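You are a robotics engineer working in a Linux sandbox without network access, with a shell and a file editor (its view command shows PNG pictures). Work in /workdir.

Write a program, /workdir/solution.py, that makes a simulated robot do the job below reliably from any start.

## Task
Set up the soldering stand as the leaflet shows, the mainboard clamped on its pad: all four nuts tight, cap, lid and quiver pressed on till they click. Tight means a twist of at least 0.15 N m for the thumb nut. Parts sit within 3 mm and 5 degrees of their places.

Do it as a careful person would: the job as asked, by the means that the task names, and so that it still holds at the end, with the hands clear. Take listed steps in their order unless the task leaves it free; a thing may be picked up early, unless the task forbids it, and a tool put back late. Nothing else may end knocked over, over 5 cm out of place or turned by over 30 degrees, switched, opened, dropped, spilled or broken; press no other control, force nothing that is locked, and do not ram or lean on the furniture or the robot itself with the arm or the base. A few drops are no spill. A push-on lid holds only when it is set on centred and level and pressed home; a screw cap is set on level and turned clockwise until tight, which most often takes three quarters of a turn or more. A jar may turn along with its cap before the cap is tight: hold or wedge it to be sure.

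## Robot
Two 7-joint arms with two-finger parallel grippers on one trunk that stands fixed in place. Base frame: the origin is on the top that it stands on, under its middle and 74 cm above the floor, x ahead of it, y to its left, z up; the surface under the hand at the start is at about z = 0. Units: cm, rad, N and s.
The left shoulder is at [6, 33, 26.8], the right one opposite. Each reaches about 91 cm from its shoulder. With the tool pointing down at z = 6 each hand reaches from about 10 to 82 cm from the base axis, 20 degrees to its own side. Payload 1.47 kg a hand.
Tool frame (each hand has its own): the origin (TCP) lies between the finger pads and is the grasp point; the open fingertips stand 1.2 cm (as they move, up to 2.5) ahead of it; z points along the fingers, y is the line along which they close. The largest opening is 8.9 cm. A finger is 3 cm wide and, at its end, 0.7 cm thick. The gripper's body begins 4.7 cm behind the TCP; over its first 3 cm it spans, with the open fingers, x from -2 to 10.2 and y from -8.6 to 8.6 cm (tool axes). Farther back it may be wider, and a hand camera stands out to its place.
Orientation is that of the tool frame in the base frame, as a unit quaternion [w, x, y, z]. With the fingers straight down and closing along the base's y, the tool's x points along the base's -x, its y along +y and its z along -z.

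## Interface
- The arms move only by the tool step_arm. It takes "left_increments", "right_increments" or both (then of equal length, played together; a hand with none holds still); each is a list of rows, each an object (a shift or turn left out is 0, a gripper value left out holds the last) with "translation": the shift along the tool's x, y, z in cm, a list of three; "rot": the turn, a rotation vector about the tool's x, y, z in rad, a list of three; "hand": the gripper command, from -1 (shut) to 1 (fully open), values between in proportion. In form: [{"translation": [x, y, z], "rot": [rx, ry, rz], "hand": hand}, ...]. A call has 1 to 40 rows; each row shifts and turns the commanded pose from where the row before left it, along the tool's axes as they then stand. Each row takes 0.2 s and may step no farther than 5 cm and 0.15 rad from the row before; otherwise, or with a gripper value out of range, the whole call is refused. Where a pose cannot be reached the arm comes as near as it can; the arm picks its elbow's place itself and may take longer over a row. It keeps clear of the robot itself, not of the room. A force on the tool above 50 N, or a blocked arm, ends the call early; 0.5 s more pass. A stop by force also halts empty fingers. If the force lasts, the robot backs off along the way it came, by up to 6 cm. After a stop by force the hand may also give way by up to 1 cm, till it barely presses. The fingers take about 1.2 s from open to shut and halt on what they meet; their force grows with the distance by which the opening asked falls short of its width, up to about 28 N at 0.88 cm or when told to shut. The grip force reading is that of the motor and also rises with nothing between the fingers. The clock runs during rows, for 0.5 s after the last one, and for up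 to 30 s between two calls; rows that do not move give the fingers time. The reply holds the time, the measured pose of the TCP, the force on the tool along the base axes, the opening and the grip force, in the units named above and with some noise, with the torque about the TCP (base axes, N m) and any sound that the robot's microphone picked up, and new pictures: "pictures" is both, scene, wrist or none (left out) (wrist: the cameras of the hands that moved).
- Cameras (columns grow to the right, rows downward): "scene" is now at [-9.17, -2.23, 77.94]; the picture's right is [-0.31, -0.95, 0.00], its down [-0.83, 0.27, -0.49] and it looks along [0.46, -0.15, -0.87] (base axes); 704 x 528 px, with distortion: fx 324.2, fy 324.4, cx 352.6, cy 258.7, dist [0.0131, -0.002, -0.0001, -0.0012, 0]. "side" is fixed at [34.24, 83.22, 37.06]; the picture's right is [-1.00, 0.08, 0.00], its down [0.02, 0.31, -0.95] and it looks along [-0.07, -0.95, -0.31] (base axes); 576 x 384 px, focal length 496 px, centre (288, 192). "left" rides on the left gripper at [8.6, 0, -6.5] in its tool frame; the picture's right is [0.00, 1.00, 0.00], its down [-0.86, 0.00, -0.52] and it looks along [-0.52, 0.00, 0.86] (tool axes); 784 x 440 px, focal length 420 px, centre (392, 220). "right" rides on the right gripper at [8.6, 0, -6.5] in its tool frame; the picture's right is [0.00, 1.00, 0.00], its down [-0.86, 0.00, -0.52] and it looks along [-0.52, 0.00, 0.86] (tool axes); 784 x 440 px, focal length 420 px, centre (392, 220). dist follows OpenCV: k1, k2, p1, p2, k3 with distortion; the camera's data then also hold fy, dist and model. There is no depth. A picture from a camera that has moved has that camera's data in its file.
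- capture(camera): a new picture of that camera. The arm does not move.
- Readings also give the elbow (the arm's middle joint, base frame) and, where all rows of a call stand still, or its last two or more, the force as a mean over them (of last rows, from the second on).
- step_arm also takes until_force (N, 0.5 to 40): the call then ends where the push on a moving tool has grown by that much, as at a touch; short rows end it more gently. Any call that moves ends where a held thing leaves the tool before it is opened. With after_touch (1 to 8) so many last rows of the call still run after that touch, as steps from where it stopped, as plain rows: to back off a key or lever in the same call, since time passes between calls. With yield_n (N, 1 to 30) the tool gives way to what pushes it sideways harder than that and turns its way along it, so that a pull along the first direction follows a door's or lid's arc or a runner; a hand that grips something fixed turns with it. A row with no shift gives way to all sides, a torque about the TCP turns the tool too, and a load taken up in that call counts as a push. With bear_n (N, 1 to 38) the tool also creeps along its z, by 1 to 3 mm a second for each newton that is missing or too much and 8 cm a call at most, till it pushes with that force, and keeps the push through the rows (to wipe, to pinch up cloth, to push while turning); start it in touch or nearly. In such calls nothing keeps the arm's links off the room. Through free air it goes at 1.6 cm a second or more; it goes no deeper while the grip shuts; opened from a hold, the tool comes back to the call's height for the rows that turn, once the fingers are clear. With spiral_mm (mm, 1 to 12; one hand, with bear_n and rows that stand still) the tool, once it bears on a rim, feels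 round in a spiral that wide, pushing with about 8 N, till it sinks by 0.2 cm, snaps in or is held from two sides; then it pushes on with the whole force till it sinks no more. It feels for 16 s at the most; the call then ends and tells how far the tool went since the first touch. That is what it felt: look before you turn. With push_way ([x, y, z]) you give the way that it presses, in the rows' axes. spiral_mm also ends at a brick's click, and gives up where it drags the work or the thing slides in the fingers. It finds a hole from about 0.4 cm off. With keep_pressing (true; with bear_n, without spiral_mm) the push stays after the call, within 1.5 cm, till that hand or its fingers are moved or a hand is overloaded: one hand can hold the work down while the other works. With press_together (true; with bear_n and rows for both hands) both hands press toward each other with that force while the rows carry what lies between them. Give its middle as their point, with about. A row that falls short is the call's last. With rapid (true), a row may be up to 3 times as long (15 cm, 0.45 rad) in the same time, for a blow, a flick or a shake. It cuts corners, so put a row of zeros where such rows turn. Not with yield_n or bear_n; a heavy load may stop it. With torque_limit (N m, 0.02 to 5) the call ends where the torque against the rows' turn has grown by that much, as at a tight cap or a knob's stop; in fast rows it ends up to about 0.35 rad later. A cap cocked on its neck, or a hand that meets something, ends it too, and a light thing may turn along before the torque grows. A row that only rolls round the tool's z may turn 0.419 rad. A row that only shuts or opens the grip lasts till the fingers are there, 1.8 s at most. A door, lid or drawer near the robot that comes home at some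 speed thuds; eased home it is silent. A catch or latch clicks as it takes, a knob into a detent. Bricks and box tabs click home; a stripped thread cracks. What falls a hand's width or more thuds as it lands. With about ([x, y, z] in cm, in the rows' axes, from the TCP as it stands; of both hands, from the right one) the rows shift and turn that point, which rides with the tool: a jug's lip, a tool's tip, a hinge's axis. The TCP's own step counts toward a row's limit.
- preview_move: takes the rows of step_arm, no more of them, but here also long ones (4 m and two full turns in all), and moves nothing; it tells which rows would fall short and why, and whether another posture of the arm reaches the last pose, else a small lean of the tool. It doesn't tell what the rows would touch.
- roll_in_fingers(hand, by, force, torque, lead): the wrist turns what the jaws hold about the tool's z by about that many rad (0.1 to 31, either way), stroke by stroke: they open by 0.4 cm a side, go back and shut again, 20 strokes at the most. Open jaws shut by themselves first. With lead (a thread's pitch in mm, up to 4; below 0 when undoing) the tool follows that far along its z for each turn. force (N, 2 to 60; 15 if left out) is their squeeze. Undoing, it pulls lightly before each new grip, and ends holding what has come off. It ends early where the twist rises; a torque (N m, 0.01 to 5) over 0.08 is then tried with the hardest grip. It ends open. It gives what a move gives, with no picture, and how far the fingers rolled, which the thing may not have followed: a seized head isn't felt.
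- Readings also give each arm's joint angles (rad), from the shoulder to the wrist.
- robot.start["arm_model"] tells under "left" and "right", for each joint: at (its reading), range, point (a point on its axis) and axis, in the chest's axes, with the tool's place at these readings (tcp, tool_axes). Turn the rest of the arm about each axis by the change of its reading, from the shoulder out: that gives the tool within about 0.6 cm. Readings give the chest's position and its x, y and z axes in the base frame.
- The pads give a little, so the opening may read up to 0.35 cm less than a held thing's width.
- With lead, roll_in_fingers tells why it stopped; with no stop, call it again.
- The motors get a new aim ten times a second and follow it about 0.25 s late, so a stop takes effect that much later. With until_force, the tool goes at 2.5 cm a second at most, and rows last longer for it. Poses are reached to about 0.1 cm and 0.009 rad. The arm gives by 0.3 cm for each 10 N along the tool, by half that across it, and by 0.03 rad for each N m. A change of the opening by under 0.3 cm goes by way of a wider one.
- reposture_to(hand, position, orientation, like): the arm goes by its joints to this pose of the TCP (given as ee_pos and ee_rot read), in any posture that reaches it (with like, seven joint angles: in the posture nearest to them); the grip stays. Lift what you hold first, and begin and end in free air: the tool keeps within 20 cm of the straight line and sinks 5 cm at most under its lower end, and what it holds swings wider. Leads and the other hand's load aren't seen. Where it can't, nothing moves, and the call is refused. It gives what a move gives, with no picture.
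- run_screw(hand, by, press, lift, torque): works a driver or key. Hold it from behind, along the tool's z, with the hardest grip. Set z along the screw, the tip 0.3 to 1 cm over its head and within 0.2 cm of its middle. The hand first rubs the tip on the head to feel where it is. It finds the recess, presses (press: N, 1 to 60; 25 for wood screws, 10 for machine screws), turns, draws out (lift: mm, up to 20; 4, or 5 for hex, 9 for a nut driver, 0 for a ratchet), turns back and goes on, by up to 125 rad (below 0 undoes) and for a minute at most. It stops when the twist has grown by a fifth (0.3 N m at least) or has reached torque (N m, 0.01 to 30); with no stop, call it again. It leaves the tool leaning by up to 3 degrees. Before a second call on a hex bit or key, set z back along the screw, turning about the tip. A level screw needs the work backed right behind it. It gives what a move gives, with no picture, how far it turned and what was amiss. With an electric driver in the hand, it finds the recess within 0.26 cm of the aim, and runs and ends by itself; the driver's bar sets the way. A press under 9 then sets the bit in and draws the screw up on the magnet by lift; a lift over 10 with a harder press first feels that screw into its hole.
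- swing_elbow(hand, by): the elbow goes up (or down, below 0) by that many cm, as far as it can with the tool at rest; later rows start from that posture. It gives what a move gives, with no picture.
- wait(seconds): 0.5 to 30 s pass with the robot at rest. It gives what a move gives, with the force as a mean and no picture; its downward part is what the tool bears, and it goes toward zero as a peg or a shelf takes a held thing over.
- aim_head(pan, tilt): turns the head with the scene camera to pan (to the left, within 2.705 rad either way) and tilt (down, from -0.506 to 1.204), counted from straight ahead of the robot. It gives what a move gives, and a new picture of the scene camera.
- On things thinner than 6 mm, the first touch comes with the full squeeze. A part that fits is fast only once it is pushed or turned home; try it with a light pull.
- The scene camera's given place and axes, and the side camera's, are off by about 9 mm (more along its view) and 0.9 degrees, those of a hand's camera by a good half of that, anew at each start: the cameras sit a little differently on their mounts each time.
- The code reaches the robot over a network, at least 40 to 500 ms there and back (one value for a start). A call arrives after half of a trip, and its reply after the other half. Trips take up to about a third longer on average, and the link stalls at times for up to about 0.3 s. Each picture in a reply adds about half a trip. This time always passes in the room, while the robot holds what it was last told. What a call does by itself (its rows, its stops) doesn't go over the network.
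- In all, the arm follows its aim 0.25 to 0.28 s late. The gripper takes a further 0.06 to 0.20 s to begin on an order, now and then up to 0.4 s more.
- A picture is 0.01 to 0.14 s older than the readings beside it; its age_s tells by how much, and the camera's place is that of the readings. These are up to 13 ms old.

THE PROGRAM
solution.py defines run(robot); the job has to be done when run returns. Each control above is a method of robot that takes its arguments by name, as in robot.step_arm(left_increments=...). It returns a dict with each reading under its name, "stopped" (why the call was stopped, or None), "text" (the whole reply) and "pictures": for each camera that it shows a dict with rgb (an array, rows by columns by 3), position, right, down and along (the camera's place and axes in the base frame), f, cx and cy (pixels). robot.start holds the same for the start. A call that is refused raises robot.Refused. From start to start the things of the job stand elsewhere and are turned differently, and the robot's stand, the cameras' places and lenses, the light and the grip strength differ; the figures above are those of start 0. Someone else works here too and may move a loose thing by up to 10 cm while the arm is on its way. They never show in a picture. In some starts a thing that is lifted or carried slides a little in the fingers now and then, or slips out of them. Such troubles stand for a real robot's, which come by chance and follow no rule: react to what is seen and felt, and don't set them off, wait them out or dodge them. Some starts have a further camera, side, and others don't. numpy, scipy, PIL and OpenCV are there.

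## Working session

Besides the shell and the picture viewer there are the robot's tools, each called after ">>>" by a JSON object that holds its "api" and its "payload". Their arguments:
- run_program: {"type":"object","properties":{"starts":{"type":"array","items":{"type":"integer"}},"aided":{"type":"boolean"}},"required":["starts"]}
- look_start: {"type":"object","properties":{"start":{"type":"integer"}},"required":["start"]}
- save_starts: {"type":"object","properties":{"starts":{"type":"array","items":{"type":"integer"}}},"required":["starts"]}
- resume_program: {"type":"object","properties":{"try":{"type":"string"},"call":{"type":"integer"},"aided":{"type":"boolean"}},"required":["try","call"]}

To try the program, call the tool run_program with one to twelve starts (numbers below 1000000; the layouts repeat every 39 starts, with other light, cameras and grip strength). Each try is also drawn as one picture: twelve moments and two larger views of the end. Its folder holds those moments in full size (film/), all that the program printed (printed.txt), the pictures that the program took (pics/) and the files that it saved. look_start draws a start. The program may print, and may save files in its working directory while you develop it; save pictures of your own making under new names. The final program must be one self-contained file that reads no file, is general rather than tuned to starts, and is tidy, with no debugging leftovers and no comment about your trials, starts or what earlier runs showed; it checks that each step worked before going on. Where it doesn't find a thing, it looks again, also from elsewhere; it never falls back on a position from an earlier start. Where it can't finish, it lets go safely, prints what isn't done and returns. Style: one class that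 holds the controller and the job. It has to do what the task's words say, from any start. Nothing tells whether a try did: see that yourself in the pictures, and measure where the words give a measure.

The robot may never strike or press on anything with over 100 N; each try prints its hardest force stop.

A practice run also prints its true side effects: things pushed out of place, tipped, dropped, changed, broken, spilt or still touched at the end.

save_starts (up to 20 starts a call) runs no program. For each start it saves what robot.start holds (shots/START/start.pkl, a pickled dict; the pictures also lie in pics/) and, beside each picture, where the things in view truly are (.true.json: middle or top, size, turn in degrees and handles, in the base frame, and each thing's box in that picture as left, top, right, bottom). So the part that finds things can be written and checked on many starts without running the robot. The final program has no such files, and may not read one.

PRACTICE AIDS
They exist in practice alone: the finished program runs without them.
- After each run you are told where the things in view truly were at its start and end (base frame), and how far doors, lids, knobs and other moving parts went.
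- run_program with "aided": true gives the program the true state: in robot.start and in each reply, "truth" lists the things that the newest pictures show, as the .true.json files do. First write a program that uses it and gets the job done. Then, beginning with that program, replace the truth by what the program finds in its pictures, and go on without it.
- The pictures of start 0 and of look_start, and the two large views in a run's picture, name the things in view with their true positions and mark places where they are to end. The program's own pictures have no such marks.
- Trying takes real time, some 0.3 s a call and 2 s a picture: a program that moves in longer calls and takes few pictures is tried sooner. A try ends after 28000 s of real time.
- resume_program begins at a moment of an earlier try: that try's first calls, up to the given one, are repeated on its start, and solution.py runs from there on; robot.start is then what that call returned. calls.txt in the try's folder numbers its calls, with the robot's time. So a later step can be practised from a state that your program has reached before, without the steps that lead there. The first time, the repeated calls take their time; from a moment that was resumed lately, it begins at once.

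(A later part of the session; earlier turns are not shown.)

View /workdir/view/a.png

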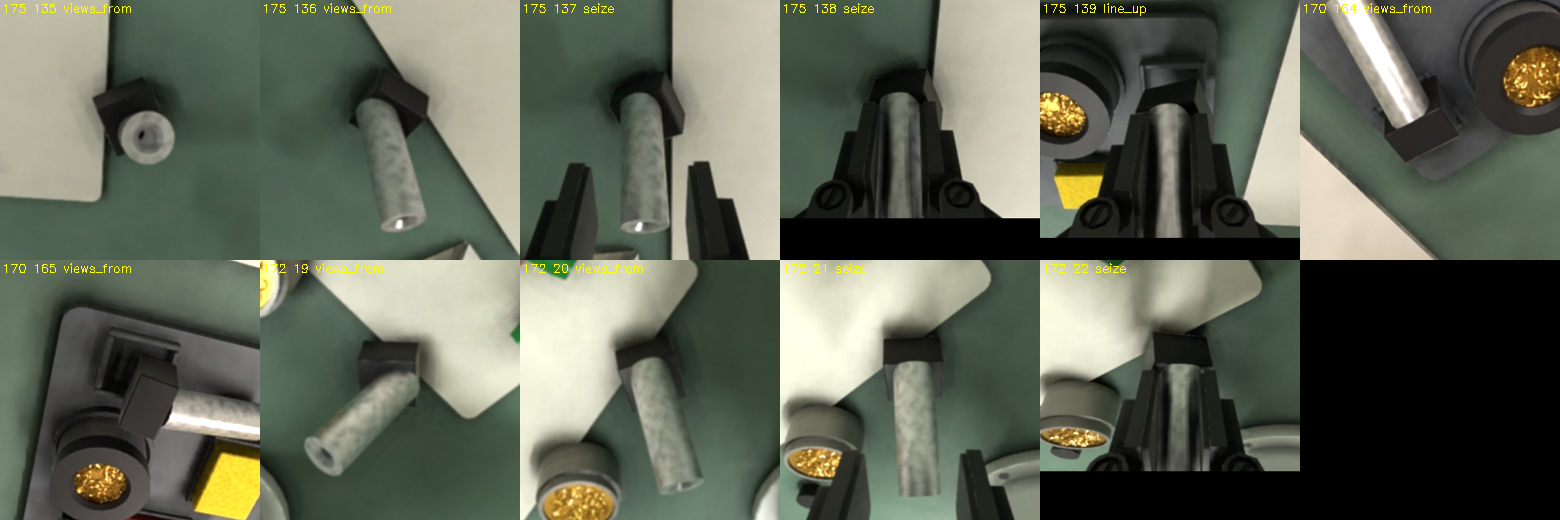

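```bash
cd /workdir; cat src/30_vision.py
```

```text
    # ---------------------------------------------------------------- pictures

    @staticmethod
    def place_of(picture):
        return frame(picture["position"], Rotation.from_matrix(
            np.transpose([picture["right"], picture["down"], picture["along"]])).as_rotvec())

    def view_of(self, arm, picture, width):
        """A hand camera's picture, made ready for fitting."""
        seen = self.place_of(picture)
        image = cv2.GaussianBlur(picture["rgb"].astype(np.float32), (0, 0), 0.7)
        tool = seen @ frame(-UP * np.median(self.standoffs[arm] or [0.0])) @ inverse(CAMERA_MOUNT)
        return SimpleNamespace(arm=arm, seen=seen, tool=tool, image=image,
                               colours=self.colours_of(arm, image, picture["f"] / seen[2, 3]),
                               focal=picture["f"], centre=np.array([picture["cx"], picture["cy"]]),
                               fingers=placed(fingers(width, 0.1 if arm in self.calibrated else 0.7), tool))

    def colours_of(self, arm, image, scale):
        """Red, blue, light and glint of each pixel; scale is in pixels to the cm."""
        logs = np.log(cv2.GaussianBlur(image, (0, 0), 0.6) + 1)
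        tints, light = logs[..., [0, 2]] - logs[..., 1:2], logs[..., 1].copy()
        coarse, lit = tints[4::8, 4::8], light[4::8, 4::8]
        greenest = coarse[(lit > 3.5) & (coarse.sum(-1) <= np.percentile(coarse[lit > 3.5].sum(-1), 25))]
        tint = self.tint.get(arm, np.median(greenest, axis=0))
        for near in (0.12, 0.07, 0.06):
            mat = (np.linalg.norm(coarse - tint, axis=-1) < near) & (lit > 3.5)
            tint = np.median(coarse[mat], axis=0) if mat.sum() > 400 else tint
        self.tint.setdefault(arm, tint)
        usual = np.median(lit[mat]) if mat.sum() > 200 else np.median(lit) - 0.3
        spread = [cv2.GaussianBlur(np.float32(layer), (0, 0), scale / 2) for layer in (mat * (lit - usual), mat)]
        level = cv2.resize(spread[0] / (spread[1] + 0.03), light.shape[::-1]) + usual
        glint = cv2.morphologyEx(light, cv2.MORPH_TOPHAT, np.ones((int(5 * scale),) * 2))
        return np.float32(np.dstack([tints - tint, light - level, glint]))

    def look(self, arm):
        """The picture that came with the arm's last move, or else a new one."""
        if arm not in (self.now.get("pictures") or {}):
            self.play(arm, [{}], pictures="wrist")
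        seen = self.place_of(self.now["pictures"][arm])
        if seen[2, 2] < -0.7:
            # The camera's given place may stand out from its mount, along its view.
            self.standoffs[arm].append(((seen @ inverse(CAMERA_MOUNT))[2, 3] - self.now[arm + "_ee_pos"][2]) / seen[2, 2])
        view = self.view_of(arm, self.now["pictures"][arm], self.width(arm))
        self.offset[arm] = view.tool[:3, 3] - self.now[arm + "_ee_pos"]
        return view

    def camera(self, view):
        return view.seen @ self.mount[view.arm]

    def pixels(self, view, points):
        local = carry(inverse(self.camera(view)), points)
        return view.focal * local[..., :2] / np.maximum(local[..., 2:], 0.5) + view.centre

    def rays(self, view, pixels):
        """The camera's place, and the ways from it through some pixels."""
        camera = self.camera(view)
        local = np.c_[(pixels - view.centre) / view.focal, np.ones(len(pixels))]
        return camera[:3, 3], unit(local @ camera[:3, :3].T)

    @staticmethod
    def inside(view, pixels, border=3):
        return (np.abs(pixels - view.centre) < view.centre - border).all(-1)

    def visible(self, view, points, solids=NOTHING):
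        eye = self.camera(view)[:3, 3]
        hits = ray_hits(joined([solids, view.fingers]), eye, points - eye, 0.012).min(0)
        return (hits > 1) & self.inside(view, self.pixels(view, points))

    @staticmethod
    def sample(image, pixels):
        pixels = pixels.astype(np.float32)
        return cv2.remap(image, pixels[..., 0], pixels[..., 1], cv2.INTER_LINEAR, borderMode=cv2.BORDER_REPLICATE)

    @staticmethod
    def likenesses(colours, paint):
        """How well colours match each shade of a paint, from 0 to 1."""
        red, blue, light, glint = np.moveaxis(colours, -1, 0)
        values = dict(red=red, blue=blue, cool=blue - red, light=light, glint=glint)
        within = [np.min([np.minimum(values[name] - low, high - values[name]) / SOFTNESS[name]
                          for name, (low, high) in ranges.items()], axis=0) for ranges in PAINTS[paint]]
        return np.clip(np.array(within) + 0.5, 0, 1)

    def likeness(self, colours, paint):
        return self.likenesses(colours, paint).max(0)

    # ------------------------------------------------------------ model fitting

    def outline(self, kind, pose, view, hidden):
        """The model's edge points that show: in its own frame, as pixels, and their ways in the picture."""
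        eye = self.camera(view)[:3, 3]
        local = np.concatenate([kind.rims, flanks(kind.solids, carry(inverse(pose), eye), kind.spacing)])
        edges, own = carry_edges(pose, local), placed(kind.solids, pose)
        if hidden is None:
            shows = ray_hits(own, eye, edges[:, 0] - eye, 0.012).min(0) > 1
        else:
            shows = self.visible(view, edges[:, 0], joined([own, hidden]))
        at, ahead, aside = np.moveaxis(self.pixels(view, edges[shows, :1] + edges[shows] * [[0], [0.01], [0.01]]), 1, 0)
        return local[shows, 0], at, unit(ahead - at), aside - at

    def match(self, kind, pose, view, hidden, reach):
        """For the model's visible edge points, the picture's edge within reach (cm) of each."""
        points, at, along, darker = self.outline(kind, pose, view, hidden)
        if len(points) == 0:
            return None
        eye, normal = self.camera(view)[:3, 3], along[:, ::-1] * [-1, 1]
        darker = np.sign((darker * normal).sum(1))
        scale = view.focal / np.median(np.linalg.norm(carry(pose, points) - eye, axis=1))
        span = max(2.0, max(reach, 0.07) * scale)
        steps = np.arange(-int(2 * span) - 3, int(2 * span) + 4) / 2
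        line = at[:, None] + steps[:, None] * normal[:, None]
        profile = sum(self.sample(view.image, line + aside * along[:, None]) for aside in (-1.5, 0, 1.5)) / 3
        change, steps = profile[:, 2:] - profile[:, :-2], steps[1:-1]
        slope = np.linalg.norm(change, axis=2) * (change.sum(2) * darker[:, None] <= 0)
        peaks = (slope[:, 1:-1] >= slope[:, 2:]) & (slope[:, 1:-1] > slope[:, :-2])
        worth = peaks * slope[:, 1:-1] ** 0.7 * np.exp(-(steps[1:-1] / span) ** 2)
        best, rows = worth.argmax(1) + 1, np.arange(len(at))
        before, top, after = (slope[rows, best + k] for k in (-1, 0, 1))
        miss = steps[best] + np.clip(0.25 * (before - after) / np.minimum(before + after - 2 * top, -1e-3), -0.5, 0.5)
        return SimpleNamespace(view=view, points=points, found=at + miss[:, None] * normal, normal=normal,
                               miss=miss, weight=np.clip((top - 1.5) / 9, 0, 1) * (worth.max(1) > 0), span=span,
                               slack=max(1.2, 0.05 * scale))

    def adjust(self, kind, pose, matches, prior=None, calibrate=False):
        """The pose, and if asked the camera's mount, that best explain the matched edges.

        A prior is a pose to stay near, and the weights of the shifts and turns from it
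        along the axes of some frame.
        """
        matches = [match for match in matches if match]
        centre, axes, weights = prior or (pose, np.eye(4), np.ones(6))
        for _ in range(4 if matches else 0):
            middle = carry(pose, kind.middle)
            normal, right = np.diag([3, 3, 3, 9, 9, 9] * 2).astype(float), np.zeros(12)
            for match in matches:
                camera, points = self.camera(match.view), carry(pose, match.points)
                local = carry(inverse(camera), points)
                miss = ((self.pixels(match.view, points) - match.found) * match.normal).sum(1)
                slant = (match.normal * local[:, :2]).sum(1) / local[:, 2]
                rate = np.c_[match.normal, -slant] * match.view.focal / local[:, 2:]
                world = rate @ camera[:3, :3].T
                rates = np.c_[world, np.cross(points - middle, world), -rate, -np.cross(local, rate)]
                trust = match.weight ** 2 / (1 + (miss / max(0.5, match.span / 4)) ** 2)
                normal += rates.T @ (rates * trust[:, None])
                right -= rates.T @ (miss * trust)
            both = np.kron(np.eye(2), axes[:3, :3])
            stiffness = both @ np.diag(weights) @ both.T
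            normal[:6, :6] += stiffness
            right[:6] += stiffness @ np.r_[carry(centre, kind.middle) - middle, turn_of(centre @ inverse(pose))]
            count = 12 if calibrate else 6
            step = np.linalg.solve(normal[:count, :count], right[:count])
            pose = frame(middle + step[:3], step[3:6]) @ shifted(pose, -middle)
            if calibrate:
                arm = matches[0].view.arm
                self.mount[arm] = self.mount[arm] @ frame(step[6:9], step[9:])
        return pose

    def fit(self, kind, pose, views, hidden=NOTHING, reaches=(0.4, 0.2, 0.1), prior=None):
        """Refine a pose on the edges; also gives the share of the model's edges that were met."""
        for reach in reaches:
            moved = self.adjust(kind, pose, [self.match(kind, pose, view, hidden, reach) for view in views], prior)
            pose = moved if kind.fold else moved @ frame(turn=-UP * yaw_of(inverse(pose) @ moved))
        matches = [self.match(kind, pose, view, hidden, 0.0) for view in views]
        met = [match.weight ** 0.5 / (1 + (match.miss / match.slack) ** 4) for match in matches if match]
        return pose, sum(one.sum() for one in met) / (sum(len(one) for one in met) + 8)

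    def refit(self, kind, view, hidden, prior, nudges, enough=0.68):
        """The best fit on one picture, begun from the prior's pose with each of some nudges along its axes."""
        expected, axes, weights = prior
        middle, best = carry(expected, kind.middle), (expected, -1.0)
        for *shift, turn in [(0, 0, 0, 0), *nudges]:
            start = frame(middle + axes[:3, :3] @ shift, axes[:3, 2] * turn) @ shifted(expected, -middle)
            pose, met = self.fit(kind, start, [view], hidden, (0.25, 0.15, 0.1, 0.07), (start, axes, weights))
            best = (pose, met) if met > best[1] + 0.03 else best
            if best[1] > enough:
                break
        return best

    def window(self, kind, view, spot, hidden):
        """The picture round a spot, in cells: their rays, colours and the ways of their edges."""
        eye, centre = self.camera(view)[:3, 3], self.pixels(view, spot)
        cell = max(0.8, (kind.size + 0.2) * view.focal / np.linalg.norm(spot - eye) / (CELLS - 4))
        steps = np.arange(-CELLS - SLIDE, CELLS + SLIDE + 1) * cell
        grid = np.stack(np.meshgrid(steps, steps), -1) + centre
        rays = self.rays(view, grid.reshape(-1, 2))[1]
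        clear = ray_hits(joined([hidden, view.fingers]), eye, rays).min(0).reshape(grid.shape[:2])
        clear[~self.inside(view, grid, 0)] = 0.0
        free = clear > np.linalg.norm(spot - eye) - 0.5
        image = self.sample(cv2.GaussianBlur(view.image, (0, 0), 0.4 * cell), grid)
        down, across = np.gradient(image, axis=(0, 1))
        ways = np.dstack([(across ** 2 - down ** 2).sum(2), 2 * (across * down).sum(2)])
        ways *= free[..., None] / (np.linalg.norm(ways, axis=2, keepdims=True) + 30 * min(cell, 3))
        colours = self.sample(view.colours, grid)
        like = np.dstack([self.likeness(colours, paint) for paint in kind.paints])
        layers = np.dstack([cv2.GaussianBlur(ways, (0, 0), 0.7), like * free[..., None]])
        return SimpleNamespace(view=view, eye=eye, centre=centre, cell=cell, clear=clear, like=like,
                               rays=rays.reshape(*clear.shape, 3), layers=np.float32(layers))

    @staticmethod
    def render(kind, pose, eye, rays):
        """For a grid of rays: where the model is met, which paints show, and the ring round them."""
        hits = ray_hits(placed(kind.solids, pose), eye, rays.reshape(-1, 3)).reshape(-1, *rays.shape[:2])
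        depth, paint = hits.min(0), kind.solids["paint"][hits.argmin(0)]
        painted = np.dstack([np.isfinite(depth) & (paint == one) for one in kind.paints])
        ring = (cv2.dilate(np.uint8(painted.any(2)), np.ones((7, 7))) > 0) & np.isinf(depth)
        return depth, painted, ring

    def overlap(self, kind, pose, windows):
        """How well the model's paint and that of the pictures cover each other."""
        common, either = 0.0, 8.0
        for window in windows:
            depth, painted, ring = self.render(kind, pose, window.eye, window.rays)
            painted &= (depth < window.clear + 0.3)[..., None]
            common += window.like[painted].sum()
            open_ring = ring & (window.clear > depth.min() if kind.name in self.fallen else np.isinf(window.clear))
            either += painted.sum() + window.like[open_ring, 0].sum()
        return common / either

    def slide(self, kind, pose, window):
        """How well the model agrees with a window at each small shift across it."""
        _, painted, ring = self.render(kind, pose, window.eye, window.rays[SLIDE:-SLIDE, SLIDE:-SLIDE])
        pattern = np.zeros((*ring.shape, 2 + len(kind.paints)), np.float32)
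        pattern[..., 2:] = 0.7 * painted / (painted.sum() + 5)
        pattern[..., 2] -= 0.5 * ring / (ring.sum() + 5)
        _, at, along, _ = self.outline(kind, pose, window.view, None)
        u, v = np.clip(np.round((at - window.centre) / window.cell).astype(int) + CELLS, 0, 2 * CELLS).T
        ways = np.c_[along[:, 1] ** 2 - along[:, 0] ** 2, -2 * along[:, 0] * along[:, 1]]
        np.add.at(pattern[..., :2], (v, u), ways / (len(ways) + 5))
        return cv2.matchTemplate(window.layers, pattern, cv2.TM_CCORR)

    def ground(self, point, solids):
        """The height of the topmost of some solids under a point, or of the bench."""
        return max(self.level, 30.0 - ray_hits(solids, np.r_[point[:2], 30.0], -UP[None]).min(initial=np.inf))

    def guesses(self, kind, windows, spot, hidden, count):
        """The most likely ways for a thing to rest near a spot."""
        side = np.arange(-SLIDE + 2, SLIDE - 1) * (kind.size + 0.2) / (CELLS - 4)
        ground = self.ground(spot, hidden)
        floor, lies = (ground, ground) if kind.lies and 0.8 < ground < spot[2] + 0.3 else (0.0, kind.lies)
        levels = np.unique([*np.linspace(floor, floor + 1, 5), lies] if lies else [0.0])
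        shifts = np.stack(np.meshgrid(side, side, levels - lies), -1).reshape(-1, 3)
        cells = [(self.pixels(one.view, spot + shifts) - one.centre) / one.cell + SLIDE for one in windows]
        unlikely = 0.04 * np.abs(shifts[:, 2])
        ranked = []
        for rest in kind.rests:
            pose = shifted(rest, (*(spot - carry(rest, kind.middle))[:2], lies))
            agreement = np.mean([self.sample(self.slide(kind, pose, window), at[None])[0]
                                 for window, at in zip(windows, cells)], axis=0) - unlikely
            ranked.append((agreement.max() - 0.05 * min(tilt_of(pose), 1.5), shifted(pose, shifts[agreement.argmax()])))
        kept = []
        for _, pose in sorted(ranked, key=lambda entry: -entry[0]):
            if len(kept) < count and all(np.linalg.norm(turn_of(pose @ inverse(other))) > 0.3 for other in kept):
                kept.append(pose)
        return kept

    def judge(self, kind, guess, windows, hidden, close=False):
        """Fit a rough or a close guess to the windows' pictures; gives the pose and a score from 0 to 1."""
        prior = guess, np.eye(4), np.array([0, 0, 20, 30 * kind.size ** 2, 30 * kind.size ** 2, 0])
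        reaches = (0.15, 0.1, 0.1) if close else (max(0.3, kind.size / 12), 0.3, 0.15, 0.1)
        pose, met = self.fit(kind, guess, [window.view for window in windows], hidden, reaches, prior)
        hull = carry(pose, kind.hull)
        lowest = hull[:, 2].min() - self.level
        afloat = max(0.0, -0.3 - lowest, min(lowest - max(kind.lies, 1.0), distance_to(hidden, hull[::3]).min()) - 0.4)
        sunk = (distance_to(hidden, carry(pose, kind.cores)) < -0.05).mean(1).max() * (kind not in TRAYS)
        doubt = 0.2 * afloat * (windows[0].view.arm in self.calibrated) + 0.6 * sunk + 0.03 * min(tilt_of(pose), 1.5)
        return pose, (met + self.overlap(kind, pose, windows)) / 2 - doubt

    def windows(self, kind, views, spot, hidden):
        """Windows on a spot in the few views that show it best."""
        around = spot + 0.5 * kind.size * np.array([(0, 0, 0), (1, 0, 0), (-1, 0, 0), (0, 1, 0), (0, -1, 0)])
        shares = [self.visible(view, around, NOTHING).mean() for view in views]
        views = [views[k] for k in np.argsort(shares)[::-1] if shares[k] >= max(0.3, max(shares) - 0.3)]
        views = [view for view in views if view.arm == views[0].arm or len(self.calibrated) == 2]
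        return [self.window(kind, view, spot, hidden) for view in views[:3]]

    @staticmethod
    def rocked(kind, pose):
        """A pose brought to the nearest rest, and from there tilted every way, as on the edge of a tray."""
        up = max((pose[:3, :3] @ rest[2, :3] for rest in kind.rests), key=lambda way: way[2])
        middle, angle = carry(pose, kind.middle), min(0.4, 0.55 / kind.size)
        level = frame(turn=unit(np.cross(up, UP)) * np.arccos(min(1.0, up[2]))) @ shifted(pose, -middle)
        return [frame(middle, turn) @ level for turn in [0 * UP, *angle * spins(6)[:, :3, 0]]]

    def identify(self, kind, views, spot, hidden, known=None):
        """The pose in which a thing of this kind fits best near a spot, and its score.

        The search is more thorough for a thing that is known to be there in some pose.
        """
        windows = self.windows(kind, views, spot, hidden)
        if not windows:
            return frame(spot), 0.0
        guesses = self.guesses(kind, windows, spot, hidden, 3 if known is None else 5) + [known] * (known is not None)
        pose, score = max((self.judge(kind, guess, windows, hidden) for guess in guesses), key=lambda fit: fit[1])
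        if known is not None and kind.lies and score > LIKELY:
            level, *tilted = self.rocked(kind, pose)
            nudged = [shifted(level, 0.12 * way) for way in spins(4)[:, :3, 0]]
            fits = [(pose, score)] + [self.judge(kind, guess, windows, hidden) for guess in [level, *tilted]]
            fits += [self.judge(kind, guess, windows, hidden, close=True) for guess in nudged + tilted]
            pose, score = max(fits, key=lambda fit: fit[1] - 0.025 * (fit[0][2, :3] @ level[2, :3] < np.cos(0.035)))
        return pose, score

    def masks(self, view, paint):
        """The pixels of each shade of a paint, and those of all its shades together."""
        masks = list(np.uint8(self.likenesses(view.colours, paint) > 0.5))
        return masks + [np.max(masks, axis=0)] * (len(masks) > 1)

    def spots(self, kind, views, hidden):
        """Places where the views show a patch of about the kind's colour and size."""
        height = carry(kind.rests[0], kind.middle)[2]
        # A thing that has fallen may lie on the base or the pad.
        bare = np.isin(hidden["paint"], ("slate", "red")) & (kind.name in self.fallen) & (hidden["paint"] != kind.paints[0])
        found = []
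        for view, mask in [(view, mask) for view in views for mask in self.masks(view, kind.paints[0])]:
            for one in joined([view.fingers, hidden[~bare]]):
                outline = self.pixels(view, rims(one[None], 9.0, every=True)[:, 0])
                cv2.fillConvexPoly(mask, cv2.convexHull(np.int32(outline)), 0)
            scale = view.focal / np.linalg.norm(self.camera(view)[2, 3] - kind.lies - height)
            mask = cv2.morphologyEx(mask, cv2.MORPH_CLOSE, np.ones((3, 3)))
            mask = cv2.morphologyEx(mask, cv2.MORPH_OPEN, np.ones((max(2, int(scale * min(0.4, kind.area / 40))),) * 2))
            for contour in cv2.findContours(mask, cv2.RETR_EXTERNAL, cv2.CHAIN_APPROX_SIMPLE)[0]:
                if cv2.contourArea(contour) < 8:
                    continue
                eye, rays = self.rays(view, cv2.convexHull(contour)[:, 0])
                if rays[:, 2].max() > -0.2:
                    continue
                way = rays.mean(0)
                level = height + max(kind.lies, eye[2] + way[2] * ray_hits(hidden[bare], eye, way[None]).min(initial=np.inf))
                patch = cv2.moments(np.float32(eye + rays * (level - eye[2]) / rays[:, 2:])[:, :2].copy())
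                ratio = patch["m00"] / kind.area
                if 0.2 < ratio < 5.0:
                    spot = np.array([patch["m10"] / patch["m00"], patch["m01"] / patch["m00"], level])
                    if self.on_bench(spot, eye):
                        found.append((abs(np.log(ratio)), spot))
        kept = []
        for _, spot in sorted(found, key=lambda entry: entry[0]):
            if all(np.linalg.norm(spot - other) > max(1.2, 0.4 * np.sqrt(kind.area)) for other in kept):
                kept.append(spot)
        return kept

    def on_bench(self, spot, eye):
        """Whether a spot seen from the eye is at this workplace, and no part of the room or the robot."""
        sight = spot + np.linspace(0, 1, 25)[:, None] * (eye - spot)
        return (self.room_gap(sight).min() > 1.0 and self.column_gap(sight).min() > 0.8
                and spot[0] > -2 and spot[1] < self.room.right + BENCH_WIDTH)

    def find(self, kind, views, hidden, count):
        """The best few things of a kind in the views."""
        results = [self.identify(kind, views, spot, hidden) for spot in self.spots(kind, views, hidden)[:count + 10]]
        things = []
        for pose, score in sorted(results, key=lambda result: -result[1]):
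            self.note("   ", kind.name, pose[:3, 3].round(1), round(np.degrees(tilt_of(pose))), round(score, 2))
            thing = SimpleNamespace(kind=kind, pose=pose, score=score, seat=None, seen=False, misses=0,
                                    shifted=False, fast=False, rolled=0.0)
            apart = all(np.linalg.norm(self.middle(thing) - self.middle(other)) > (13 if kind in TRAYS else 1.1)
                        for other in things)
            if score > LIKELY and apart and self.room_gap(carry(pose, kind.hull)).min() > -1.5:
                things.append(thing)
        return things[:count]

    @staticmethod
    def middle(thing):
        return carry(thing.pose, thing.kind.middle)

    @staticmethod
    def solids_of(things):
        return joined(placed(thing.kind.solids, thing.pose) for thing in things)
```

```bash
cd /workdir; cat src/40_survey.py src/50_plan.py
```

```text
    # ------------------------------------------------------------ looking round

    def obstacles(self, but=None, near=None, feet=True):
        """Solids of all that stands on the bench, or of that near a point."""
        solids = joined([FEET if feet else NOTHING, self.trays, self.racks, self.others(but, self.held)])
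        if near is None:
            return solids
        size = np.hypot(np.linalg.norm(solids["half"], axis=1), solids["height"])
        return solids[np.linalg.norm(solids["pose"][:, :2, 3] - near[:2], axis=1) < size + 17]

    def hand_gap(self, poses, width, solids):
        """For each tool pose, the least distance of the hand from the bench and from some solids."""
        poses = np.reshape(poses, (-1, 4, 4))
        points = hand_points(width) @ poses[:, :3, :3].transpose(0, 2, 1) + poses[:, None, :3, 3]
        return np.minimum(distance_to(solids, points), points[..., 2] - self.level).min(1)

    def setbacks(self, arm, poses):
        """For each tool pose, how often one much like it has not worked out."""
        counts = np.zeros(len(poses))
        for pose in (pose for whose, pose in self.shunned if whose == arm):
            alike = np.linalg.norm(poses[:, :3, :3] - pose[:3, :3], axis=(1, 2)) < 0.6
            counts += (np.linalg.norm(poses[:, :3, 3] - pose[:3, 3], axis=1) < 3.0) * np.where(alike, 1.0, 0.3)
        return counts

    def arms_for(self, point):
        """Both arms, first the one to which a point lies handier."""
        return sorted(ARMS, key=lambda arm: 7 * self.parked(arm)
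                      + abs(np.linalg.norm(point[:2] - self.chains[arm].points[0, :2]) - 40))

    @staticmethod
    def aimed(point, yaw, lean, distance):
        """The tool pose whose camera looks at a point from a distance."""
        pose = hand_down((0, 0, 0), yaw, lean)
        return shifted(pose, point - carry(pose @ CAMERA_MOUNT, (0, -0.06 * distance, distance)))

    def vantages(self, arm, point, distance, count, apart, leans=(0.0, 0.5, 0.9, -0.25), but=None):
        """Some poses that the arm can take to see a point from ways well apart."""
        outward = np.arctan2(*(point - self.chains[arm].points[0])[1::-1])
        solids, chosen = self.obstacles(but, point), []
        for lean, more in [(lean, more) for more in (0, 6, 14) for lean in leans]:
            for turn in (1.9, 4.4, 3.14, 0.9, 5.4, 2.5, 3.8, 1.4, 4.9, 0.4, 5.9):
                pose = self.aimed(point, outward + turn + np.pi, lean, distance + more)
                eye = (pose @ CAMERA_MOUNT)[:3, 3]
                if (all(apart(pose @ CAMERA_MOUNT, other @ CAMERA_MOUNT) for other in chosen)
                        and self.setbacks(arm, pose[None])[0] < 0.9
                        and self.on_bench(point + UP, eye) and ray_hits(solids, eye, point[None] + UP - eye).min(initial=9) > 0.9
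                        and self.hand_gap([pose, self.overhead(arm, pose)], OPEN, self.obstacles(near=point)).min() > 2.0
                        and self.posture(arm, [self.overhead(arm, pose), pose])[1] > 0.8):
                    chosen.append(pose)
                    if len(chosen) == count:
                        return chosen
        return chosen

    def views_from(self, arm, poses):
        if poses and self.width(arm) < OPEN - 0.5 and not len(self.load[arm]):
            self.rise(arm)
            self.grip(arm, OPEN)
        return [self.look(arm) for pose in poses if self.travel(arm, pose, pictures="wrist")]

    def views_on(self, point, but=None, distance=21.0):
        """Two close views of a point, or as many as can be had."""
        def apart(one, other):
            return one[:3, 2] @ other[:3, 2] < 0.82

        views = []
        for arm in self.arms_for(point):
            poses = self.vantages(arm, point, distance, 2, apart, but=but)
            views += self.views_from(arm, poses[:2 - len(views)])
            if len(views) == 2:
                break
        return views

    def sweep(self, aside=0.0):
        """Pictures straight down from high up, along the whole workplace."""
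        views = []
        for y in self.room.right + np.linspace(18, BENCH_WIDTH - 4, 7):
            point = np.array([self.room.back - 41 + aside, y, 0.0])
            for arm in self.arms_for(point) if abs(y) > 15 else [ARMS[int(y < 0)], ARMS[int(y >= 0)]]:
                got = self.views_from(arm, [self.aimed(point, np.pi / 2, CAMERA_LEAN, 46.0)])
                views += got
                if got:
                    break
        return views

    def map_mat(self, views):
        """Let the hand cameras' view of the mat, and so of the room, replace the head's."""
        seen, mat = np.zeros((2, *self.mat.shape), bool)
        for view in views:
            shows = self.visible(view, FLOOR.reshape(-1, 3)).reshape(mat.shape)
            seen |= shows
            mat |= shows & (self.likeness(self.sample(view.colours, self.pixels(view, FLOOR)), "mat") > 0.5)
        self.mat = np.where(seen, ndimage.binary_opening(mat, np.ones((3, 3))), self.mat)
        self.room = self.room_from(self.mat)

    def calibrate(self, arm):
        """Find how a hand's camera sits on its mount, from pictures of the base taken at many angles."""
        def apart(one, other):
            return np.linalg.norm(turn_of(one @ inverse(other))) > 0.85

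        middle = self.middle(self.base)
        poses = self.vantages(arm, middle, 23.0, 4, apart, leans=(0.0, 0.3))
        poses += self.vantages(arm, middle, 25.0, 6 - len(poses), apart, leans=(1.0, 0.7))
        outward = np.arctan2(*(middle - self.chains[arm].points[0])[1::-1])
        poses.sort(key=lambda pose: (np.arctan2(pose[1, 0], pose[0, 0]) - outward + np.pi) % (2 * np.pi))
        return self.solve_mount(self.views_from(arm, poses))

    def solve_mount(self, views):
        pose, loose = self.base.pose, (self.base.pose, np.eye(4), np.array([0, 0, 10, 2e4, 2e4, 0]))
        fits = [self.fit(BASE, pose, [view], reaches=(1.8, 1.4, 1.0, 0.6, 0.4, 0.2, 0.1), prior=loose) for view in views]
        matches = [self.match(BASE, own, view, NOTHING, 0.1) for view, (own, met) in zip(views, fits) if met > 0.45]
        self.note("calibration", [round(met, 2) for _, met in fits])
        if len(matches) < 3:
            return False
        for span in (60.0, 12.0, 4.0):
            for match in matches:
                match.span = span
            pose = self.adjust(BASE, pose, matches, calibrate=True)
        for reach in (0.3, 0.15, 0.1):
            pose = self.adjust(BASE, pose, [self.match(BASE, pose, view, NOTHING, reach) for view in views], calibrate=True)
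        met = self.fit(BASE, pose, views, reaches=())[1]
        self.note(views[0].arm, "mount", self.mount[views[0].arm][:3, 3].round(2), turn_of(self.mount[views[0].arm]).round(4),
                  "base", pose[:3, 3].round(3), turn_of(pose).round(4), round(met, 2))
        if met > 0.5:
            self.level = (pose[2, 3] + self.level * len(self.calibrated)) / (1 + len(self.calibrated))
            self.base.pose = laid_flat(pose, self.level)
            self.calibrated.add(views[0].arm)
        return met > 0.5

    def take_stock(self, views):
        """Find the trays and the parts in the views of a sweep."""
        for kind in KINDS[1:]:
            hidden = self.solids_of(self.things)
            for thing in self.find(kind, views, hidden, kind.count):
                if kind in TRAYS:
                    fits = [(*self.identify(tray, views, self.middle(thing), hidden), tray) for tray in TRAYS]
                    pose, _, tray = max(fits, key=lambda fit: fit[1])
                    self.trays = joined([self.trays, placed(tray.solids, laid_flat(pose, self.level))])
                else:
                    self.things.append(thing)
                    if thing.score > SURE and carry(thing.pose, kind.hull)[:, 2].min() > kind.lies - 0.4:
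                        self.racks = joined([self.racks, placed(kind.rack, thing.pose)])

    def level_under(self, point):
        """The height of the mat or the tray under a point."""
        return TRAY_TOP if distance_to(self.trays, np.r_[point[:2], self.level + TRAY_TOP / 2]) < 0 else 0.0

    def settled(self, kind, pose):
        """A fitted pose, laid flat where it is nearly so.

        A round part is turned to show its tilt about its own y or, lying flat, to face away from the nearer arm's foot.
        """
        if kind.reversible and pose[2, 2] < 0:
            pose = pose @ kind.same[len(kind.same) // 2]
        for level in [self.level_under(pose[:3, 3])] + [kind.lies] * bool(len(kind.rack)):
            flat = laid_flat(pose, self.level + level - kind.hull[:, 2].min())
            rises = (carry(pose, kind.hull) - carry(flat, kind.hull))[:, 2]
            if np.ptp(rises) < 0.34 and abs(rises.mean()) < 0.25:
                flat = shifted(flat, (carry(pose, kind.middle) - carry(flat, kind.middle)) * [1, 1, 0])
                x, y, _ = min(flat[:3, 3] - FEET["pose"][:, :3, 3], key=np.linalg.norm)
                return flat if kind.fold else frame(flat[:3, 3], UP * np.arctan2(y, x))
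        return pose if kind.fold else pose @ frame(turn=UP * np.arctan2(pose[2, 1], pose[2, 0]))

    def others(self, *things):
        return self.solids_of(other for other in self.things if all(other is not thing for thing in things))

    def dressed_base(self):
        """The base's kind, with what is seated on it hiding its paint and its edges."""
        worn = placed(self.solids_of(thing for thing in self.things if thing.seat), inverse(self.base.pose))
        worn["paint"], worn["skip"] = "", "S"
        return SimpleNamespace(**dict(vars(BASE), solids=joined([BASE.solids, worn])))

    def forget(self, thing):
        self.things = [other for other in self.things if other is not thing]

    def relocate(self, thing, pose):
        """Note a thing's new pose; the base takes along what is seated on it."""
        for other in self.things if thing is self.base else ():
            if other.seat:
                other.pose = pose @ inverse(thing.pose) @ other.pose
        thing.pose = pose

    def locate(self, thing):
        """Look closely at where a thing should be, and round about; tells whether it was found."""
        kind, pose, hidden = self.dressed_base(), thing.pose, NOTHING
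        if thing is not self.base:
            kind, hidden = thing.kind, self.solids_of(other for other in self.things if other is not thing
                                                      and (other.seen or other.score > max(SURE, thing.score)))
        for _ in range(2):
            middle = carry(pose, kind.middle)
            views = self.views_on(middle, thing, max(21.0, 2.2 * kind.size))
            pose, thing.score = self.identify(kind, views, middle, hidden, known=pose)
            self.note("locate", kind.name, pose[:3, 3].round(2), round(np.degrees(tilt_of(pose))), round(thing.score, 2))
            if thing.score > SURE:
                self.relocate(thing, self.settled(kind, pose))
                thing.seen, own = True, self.solids_of([thing])
                self.things = [other for other in self.things if other is thing or other is self.base or other.seat
                               or (distance_to(own, carry(other.pose, other.kind.cores)) < 0).mean(1).max() < 0.2]
                return True
            nearby = self.find(kind, views, hidden, 1)
            if not nearby or nearby[0].score < SURE - 0.1:
                break
            pose = nearby[0].pose
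        return False

    def check_neighbours(self, thing):
        """Look closely at what seems to be in a thing's way, and forget what is not there."""
        for other in list(self.things):
            near = np.linalg.norm(self.middle(other) - self.middle(thing)) < thing.kind.size + other.kind.size + 5
            if near and other is not thing and other is not self.base and not other.seat and not self.locate(other):
                self.forget(other)

    def find_base(self):
        """Look for the base where it was, or else all over the workplace."""
        if self.locate(self.base):
            return True
        for aside in SWEEPS:
            for found in self.find(self.dressed_base(), self.sweep(aside), NOTHING, 1):
                self.relocate(self.base, found.pose)
                if self.locate(self.base):
                    return True
        return False

    def seek(self, seat):
        """A loose part for a seat, looked at closely; None if several sweeps show none."""
        kind, place = seat.kind, self.seat_pose(seat)[:3, 3]
        for aside in (None, *SWEEPS):
            if aside is None:
                guesses = [thing for thing in self.things if thing.kind is kind and thing.seat is None]
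            else:
                sure = self.solids_of(thing for thing in self.things if thing.seat or thing.score > SURE + 0.1)
                guesses = self.find(kind, self.sweep(aside), sure, 4)
            for thing in sorted(guesses, key=lambda thing: 0.2 * thing.misses - thing.score
                                - 9 * (np.linalg.norm(thing.pose[:3, 3] - place) < kind.size + 2)):
                self.forget(thing)
                if self.locate(thing):
                    self.things.append(thing)
                    return thing
        return None

    # --------------------------------------------------------- planning grasps

    @staticmethod
    def holds(kind, any_way):
        """Ways to hold a part, best first: their cost, the grip's width and the tool's pose in the part's frame."""
        found = []
        for rank, grip in enumerate(kind.grips):
            leans, offsets, reaches = grip.leans, grip.offsets, grip.reaches
            if any_way:
                leans, offsets = {*range(-180, 180, 10), *leans}, {0.0, 0.7, -0.7, 1.1, -1.1, *offsets}
                reaches = sorted({*reaches, 0.4, 0.7}, reverse=True)
            fingers = hand_points(grip.width + 0.4) + UP * (fingertip(grip.width) - fingertip(grip.width + 0.4))
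            for lean, offset, reach in product(leans, offsets, reaches):
                hold = (hand_down(UP * grip.height, grip.spin, np.radians(lean))
                        @ frame((-offset, 0, reach - fingertip(grip.width))))
                cost = 0.4 * abs(offset) + (1.5 if any_way else 4.5) * (reaches[0] - reach) + 0.15 * rank
                cost += 2.0 * (grip.width > OPEN - 1.0)
                if distance_to(kind.solids, carry(hold, fingers)).min() > 0:
                    found.append((cost + (0 if any_way else 0.15 * leans.index(lean)), grip.width, hold))
        return sorted(found, key=lambda entry: entry[0])

    def pose_costs(self, poses, widths, solids, need=0.07):
        """What speaks against each tool pose: its slant and a lack of room for the hand; inf if there is none."""
        costs = np.full(len(poses), np.inf)
        slant = np.arccos(np.clip(-poses[:, 2, 2], -1, 1))
        fair = np.flatnonzero((slant < 1.33) & (np.abs(poses[:, 2, 1]) < 0.55) & (poses[:, 2, 0] > -0.6))
        for width, above in [*product(widths, [0.0]), *product([max(widths)], (2.0, HOVER))]:
            if len(fair):
                fair = fair[self.hand_gap(frame(above * UP) @ poses[fair], width, solids) > need]
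        if len(fair):
            room = self.hand_gap(frame(0.3 * UP) @ poses[fair], max(widths), solids)
            costs[fair] = 1.5 * slant[fair] + 2 * np.abs(poses[fair, 2, 1]) + 4 * np.maximum(0, 0.4 - room)
        return costs

    def handiest(self, arm, poses, costs, lift, known):
        """The cheapest of some tool poses that the arm can take, coming from lift off it: its cost and index."""
        outward = poses[:, :2, 3] - self.chains[arm].points[0, :2]
        costs = (costs + 3 * self.setbacks(arm, poses) + 0.15 * (1 - (poses[:, :2, 0] * unit(outward)).sum(1))
                 + 0.04 * np.maximum(0, self.span(arm, poses) - 52))
        balls = HAND_BALLS[:, :3] @ poses[:, :3, :3].transpose(0, 2, 1) + poses[:, None, :3, 3]
        gaps = np.minimum(self.column_gap(balls, SELF_MARGINS[arm]), self.room_gap(balls)) - HAND_BALLS[:, 3]
        costs += np.where(gaps.min(1) < 0.3, np.inf, 0.6 * np.maximum(0, 2.6 - gaps.min(1)))
        best = np.inf, None
        for k in np.argsort(costs):
            if costs[k] >= best[0]:
                break
            key = (arm, *np.round(poses[k, :3, 3] / 2.5), *np.round(poses[k, :3, :3].ravel() * 12))
            if key not in known:
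                hover = shifted(poses[k], lift)
                known[key] = self.posture(arm, [self.overhead(arm, hover), hover, poses[k]])[1]
            if known[key] > 0.3:
                best = min(best, (costs[k] + 0.4 * max(0.0, 1.5 - known[key]), k))
        return best

    def put_costs(self, thing, seat, puts, width, need=0.07):
        """As pose_costs, for letting go of a thing in a seat or, with none, on the mat."""
        lifted = frame(UP * (seat.drop if seat else 0.2)) @ puts
        return self.pose_costs(lifted, (width, min(OPEN, width + 0.8)), self.obstacles(thing, puts[0, :3, 3]), need)

    def lead_in(self, seat):
        """From where a part ends to where it is sighted before it goes there."""
        return UP * HOVER if seat is None else self.seat_pose(seat)[:3, 2] * (seat.entry + 1.5)

    def plan(self, thing, seat, goals, arms, any_way=False):
        """The best way to take a thing with one hand and put it down, or None.

        goals gives the poses it may end in, and their costs, for an arm and a way to hold it.
        """
        kind, best, known = thing.kind, None, {}
        starts = thing.pose @ kind.same
        here = self.obstacles(thing, self.middle(thing))
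        for cost, width, hold in self.holds(kind, any_way):
            if best and cost >= best.cost - 0.3:
                break
            picks = starts @ hold
            openings = [(self.pose_costs(picks, (width, opening), here) + 0.5 * (width + 1.4 - opening), opening)
                        for opening in np.minimum(OPEN, (width + 1.4, width + 0.7))]
            pick_costs = np.min([costs for costs, _ in openings], axis=0)
            for rank, arm in enumerate(arms):
                least, limit = cost + 0.1 * rank, best.cost if best else np.inf
                if least + pick_costs.min() >= limit:
                    continue
                pick_cost, i = self.handiest(arm, picks, pick_costs, UP * HOVER, known)
                if least + pick_cost >= limit:
                    continue
                for ends, extra in goals(arm, hold):
                    costs = extra + self.put_costs(thing, seat, ends @ hold, width)
                    costs += ROLL_COST * (kind is NUT) * (self.span(arm, ends) < ROLL_SPAN)
                    put_cost, j = self.handiest(arm, ends @ hold, costs, self.lead_in(seat), known)
                    if least + pick_cost + put_cost < limit:
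                        best = SimpleNamespace(cost=least + pick_cost + put_cost, arm=arm, seat=seat, width=width,
                                               opening=min(openings, key=lambda entry: entry[0][i])[1],
                                               start=starts[i], hold=hold, end=ends[j])
                        break
        return best

    def seat_pose(self, seat):
        return self.base.pose @ seat.pose

    def seat_poses(self, seat):
        return self.seat_pose(seat) @ spins(seat.kind.fold or 24)

    def hands_for(self, thing):
        return [arm for arm in self.arms_for(self.middle(thing)) if arm in self.calibrated]

    def plan_direct(self, thing, seat):
        return self.plan(thing, seat, lambda arm, hold: [(self.seat_poses(seat), 0.0)], self.hands_for(thing))

    def best_end(self, thing, seat, arm, width, hold, need=0.07):
        """The cost of bringing a part, held in some way, into its seat, and how it is then turned."""
        ends = self.seat_poses(seat)
        costs = self.put_costs(thing, seat, ends @ hold, width, need)
        cost, best = self.handiest(arm, ends @ hold, costs, self.lead_in(seat), {})
        return cost, None if best is None else ends[best]

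    def servers(self, thing, seat):
        """The arms that can well put a part into its seat."""
        costs = {arm: min(cost + self.best_end(thing, seat, arm, width, hold)[0]
                          for cost, width, hold in self.holds(thing.kind, False)[:12]) for arm in self.calibrated}
        return [arm for arm in costs if costs[arm] <= min(costs.values()) + 1.2]

    def free_spots(self, thing, arms):
        """Bare places on the mat that some arms reach with ease, best first."""
        room = np.minimum(ndimage.distance_transform_edt(self.mat) * 0.5,
                          distance_to(self.obstacles(None if thing.shifted else thing), FLOOR))[::2, ::2].ravel()
        spots = FLOOR[::2, ::2].reshape(-1, 3)
        spans = np.array([np.linalg.norm(spots[:, :2] - self.chains[arm].points[0, :2], axis=1) for arm in arms])
        costs = np.maximum(0, np.abs(spans - 44) - 8).sum(0) + 5 * np.maximum(0, spans - 62).sum(0)
        costs += 4 * np.maximum(0, thing.kind.size + 5.5 - room) + 0.05 * np.linalg.norm(spots - self.middle(thing), axis=1)
        apart = np.minimum(self.room_gap(spots), self.column_gap(spots))
        costs += 2 * np.maximum(0, 16 - apart) + np.maximum(0, 26 - apart)
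        costs[(room < thing.kind.size + 1.2) | (spots[:, 0] < 12)] = np.inf
        kept = []
        for k in np.argsort(costs)[:1500]:
            if np.isfinite(costs[k]) and all(np.linalg.norm(spots[k] - spot) > 7 for spot in kept):
                kept.append(spots[k] + self.level * UP)
        return kept[:3]

    def plan_detour(self, thing, seat):
        """A way to stand a thing on the bare mat or, failing that, to lay it there on its side or as it lies."""
        kind, servers = thing.kind, self.servers(thing, seat)
        spots = {arm: self.free_spots(thing, [arm] if arm in servers else ARMS) for arm in self.calibrated}

        def tipped(tilts):
            return lambda hold: [(frame(turn=np.radians(tilt) * hold[:3, 1]), cost) for tilt, cost in tilts]

        def goals(attitudes, arm, hold):
            rests, costs = zip(*attitudes(hold))
            rests = [shifted(rest, -np.r_[carry(rest, kind.middle)[:2], carry(rest, kind.hull)[:, 2].min()]) for rest in rests]
            return [(np.concatenate([frame(spot) @ spins(12) @ rest for rest in rests]), np.repeat(costs, 12))
                    for spot in spots[arm]]

        upright = tipped([(tilt, abs(tilt) / 12) for tilt in (0, 10, -10, 20, -20) + (30, -30) * (kind is SPACER)])
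        sideways = tipped([(90, 0.0), (-90, 0.0)])
        choices = [sideways] if kind is IRON or tilt_of(thing.pose) > 2.3 else [upright]
        for attitudes in choices + [lambda hold: [(thing.pose @ same, 0.0) for same in kind.same[::4]]]:
            plan = self.plan(thing, None, lambda arm, hold: goals(attitudes, arm, hold), self.hands_for(thing), True)
            if plan:
                return plan
        return None
```

```bash
cd /workdir; cat src/90_dev.py; cat build.sh; grep -rh -i "leant" runs/020_start172/* 2>/dev/null | cut -c1-400 | head -5; ls runs/020_start172; ls runs | tail -3; sed -n 1,40p tools/t_plan.py
```

```text
    def note(self, *a):
        print(round(self.now['t'], 1), f'#{_N[0]}', *a, flush=True)


import json as _json, sys as _sys, pickle as _pickle, base64 as _b64, zlib as _zlib
_LOG = []
_N = [0]
_TEXTS = []
_look = SolderingStand.look
def _dev_look(self, arm):
    view = _look(self, arm)
    _LOG.append(dict(arm=arm, width=self.width(arm), position=list(map(float, self.now['pictures'][arm]['position'])), t=self.now['t'], call=_N[0],
                     tag=getattr(self, 'tag', ''), caller=_sys._getframe(1).f_code.co_name))
    _json.dump(_LOG, open('looks.json', 'w'))
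    return view
SolderingStand.look = _dev_look
_order = SolderingStand.order
def _stack():
    import traceback
    return [f.name for f in traceback.extract_stack()][::-1]
def _dev_order(self, control, **k):
    r = _order(self, control, **k)
    refused = str(r['stopped']).startswith('refused')
    _N[0] += not refused
    arm = k.get('hand') or ('left' if 'left_increments' in k else 'right')
    rows = k.get(arm + '_increments', [])
    who = '<'.join(n for n in _stack() if n not in ('play', 'move', '_dev_order', '_stack', '<genexpr>', '<listcomp>', '_dev_look'))[:28]
    opts = {a: b for a, b in k.items() if a not in ('left_increments', 'right_increments', 'position', 'orientation', 'like', 'hand', 'push_way', 'pictures')}
    extra = [l for l in r['text'].split('\n') if not l.startswith(('t:', 'left_', 'right_', 'chest', 'head pan', 'stopped in', 'left joints', 'right joints'))]
    if refused: extra = []
    if control == 'reposture_to':
        q = self.joints(arm)
        if refused or np.abs(q - k['like']).max() > .1:
            extra.append(f"q{q.round(2).tolist()} LIKE{np.round(k['like'], 2).tolist()} pos{np.round(k['position'], 1).tolist()} other{self.joints(self.other(arm)).round(2).tolist()}")
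            self.note('POSTURE', r['stopped'], *extra)
    elif r['stopped'] and 'as much as was asked' not in r['stopped'] and 'sank' not in r['stopped'] and 'twist' not in r['stopped'] or 'reach' in r['text'] or r.get('heard') not in (None, 'snap'):
        self.note('ODD', control, who, r['stopped'], *extra)
    with open('log.txt', 'a') as f:
        f.write(f"#{_N[0]} t{r['t']:.1f} {control} {arm[0]} n{len(rows)} {who} {opts} -> {np.round(self.pose(arm)[:3, 3], 2).tolist()} F{r[arm + '_wrist_force']} w{r[arm + '_width']} g{r[arm + '_gripper_force']} q{self.joints(arm).round(2).tolist()} | {str(r['stopped']).split('; the commanded')[0].replace('stopped in ', '').replace('the force on the tool changed by as much as was asked', 'TOUCH')} | {' / '.join(extra)[:600]}\n")
    if r['t'] > getattr(self, 'cap', 1e9): raise TimeoutError
    return r
SolderingStand.order = _dev_order
_KEEP = ('mat', 'mount', 'tint', 'trays', 'racks', 'offset', 'calibrated', 'skyline', 'shunned', 'level', 'fallen', 'standoffs')
def _dump(s, name):
    _pickle.dump(dict({k: getattr(s, k) for k in _KEEP}, room=s.room.__dict__, call=_N[0],
                      things=[dict(t.__dict__, kind=t.kind.name, seat=None if t.seat is None else [x is t.seat for x in SEATS].index(True)) for t in s.things]), open(name, 'wb'))
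def _restore(s, st):
    for k in _KEEP: setattr(s, k, st.get(k, getattr(s, k)))
    s.room = SimpleNamespace(**st['room']); _N[0] = st['call']
    s.things = [SimpleNamespace(**dict({'misses': 0, 'shifted': False, 'seen': t['seat'] is not None or t['kind'] == 'base', 'fast': False, 'rolled': 0.}, **t) | dict(kind={k.name: k for k in KINDS}[t['kind']], seat=None if t['seat'] is None else SEATS[t['seat']])) for t in st['things']]
    s.base = s.things[0]
np.set_printoptions(suppress=True, linewidth=200)
def _which(robot, starts):
    return min(starts, key=lambda n: np.abs(np.subtract(starts[n], robot.start['left_ee_pos'] + robot.start['right_ee_pos'])).sum())
#!/bin/bash
# build.sh [tail file] : solution.py from src/
cd /workdir; cat src/[0-8]*.py ${1:-src/90_dev.py} > solution.py
#116 t266.1 step_arm r n7 lower<close_on<seize<attempt {'until_force': 4.0} -> [57.43, -48.19, 4.39] F[-0.3, -0.4, -0.3] w4.16 g0.1 q[-1.37, 0.72, 1.04, 2.34, -2.54, 0.65, 2.14] | None | the right forearm leant on something, up to 23 N
#117 t267.9 step_arm r n12 lower<close_on<seize<attempt {'until_force': 3.0} -> [57.55, -48.22, 4.32] F[0.4, -0.1, -0.4] w4.16 g0.0 q[-1.36, 0.72, 1.04, 2.34, -2.56, 0.67, 2.14] | row 6 (right hand): the arm was blocked (forearm on something outside) | the right forearm leant on something, up to 51 N / hardest press of base, trunk or arm so far: 49 N / stops so far: 1
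#118 t268.6 step_arm r n1 grip<let_go<seize<attempt<fi {} -> [57.57, -48.19, 4.32] F[1.0, -0.3, -0.2] w4.16 g0.1 q[-1.36, 0.72, 1.04, 2.34, -2.56, 0.67, 2.14] | None | the right forearm leant on something, up to 16 N / hardest press of base, trunk or arm so far: 49 N / stops so far: 1
#119 t270.2 step_arm r n5 let_go<seize<attempt<fill<_f {} -> [57.56, -48.21, 8.75] F[-0.3, -1.0, -0.2] w4.16 g0.1 q[-1.44, 0.58, 1.13, 2.35, -2.43, 0.56, 2.1] | None | the right forearm leant on something, up to 11 N / hardest press of base, trunk or arm so far: 49 N / stops so far: 1
267.9 #117 ODD step_arm lower<close_on<seize<attempt stopped in row 6 (right hand): the arm was blocked (forearm on something outside); the commanded pose is now the measured one the right forearm leant on something, up to 51 N hardest press of base, trunk or arm so far: 49 N stops so far: 1
calls.txt
film
film.png
log.txt
looks.json
pics
printed.txt
solution.py
state18.pkl
state19.pkl
020_start165
020_start172
020_start173
from vis import *
import pickle
def stock(n):
    s,V=survey(n);s.note=lambda *a:None;s.level=0.
    f=f'/workdir/tools/stock_{n}.pkl'
    if not os.path.exists(f):
        s.mat=np.zeros(FLOOR.shape[:2],bool);room=s.room;s.map_mat(V);s.things=s.find(BASE,V,NOTHING,1);s.base=s.things[0];s.base.pose=laid_flat(s.base.pose,0);s.take_stock(V)
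        solution._dump(s,f)
    solution._restore(s,load(f));s.calibrated=set(ARMS)
    for t in s.things[1:]:
        lo=carry(t.pose,t.kind.hull)[:,2].min();lev=t.kind.lies if len(t.kind.rack) else s.level_under(s.middle(t))
        if tilt_of(t.pose)<.2 or t.kind.reversible and tilt_of(t.pose)>2.9: t.pose=laid_flat(t.pose,lev-t.kind.hull[:,2].min())
        else: t.pose=s.settled(t.kind,shifted(t.pose,UP*(lev-lo)))
    return s
def show(p):
    return 'NONE' if p is None else f"{p.arm[0]} c{p.cost:.1f} sl{[round(np.degrees(np.pi-tilt_of(q@p.hold))) for q in (p.start,p.end)]}"+('' if p.seat else f" DETOUR off{inverse(p.hold)[:3,3].round(1)} to{p.end[:2,3].round()} tilt{np.degrees(tilt_of(p.end)):.0f}")
if __name__=='__main__':
  for n in map(int,sys.argv[1:]):
    s=stock(n);out=[];T=time.time()
    for seat in SEATS:
        c=[t for t in s.things if t.kind is seat.kind and t.seat is None]
        if not c: out.append(f'{seat.kind.name}: MISSING');continue
        t=max(c,key=lambda t:t.score)
        for _ in range(3):
            t0=time.time();p=s.plan_direct(t,seat) or s.plan_detour(t,seat);dt=time.time()-t0
            if p is None or not p.seat or p.cost>1.5 or dt>5: out.append(f"{seat.kind.name}@{s.middle(t)[:2].round()} t{np.degrees(tilt_of(t.pose)):.0f} {show(p)} {dt:.0f}s")
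            if p is None or p.seat: break
            t.pose=laid_flat(p.end,0) if tilt_of(p.end)<1 else p.end
        t.pose,t.seat=(p.end if p else s.seat_pose(seat)),seat
    print(n,s.base.pose[:2,3].round(),round(np.degrees(yaw_of(s.base.pose))),f'{time.time()-T:.0f}s','\n   '+'\n   '.join(out),flush=True)
```

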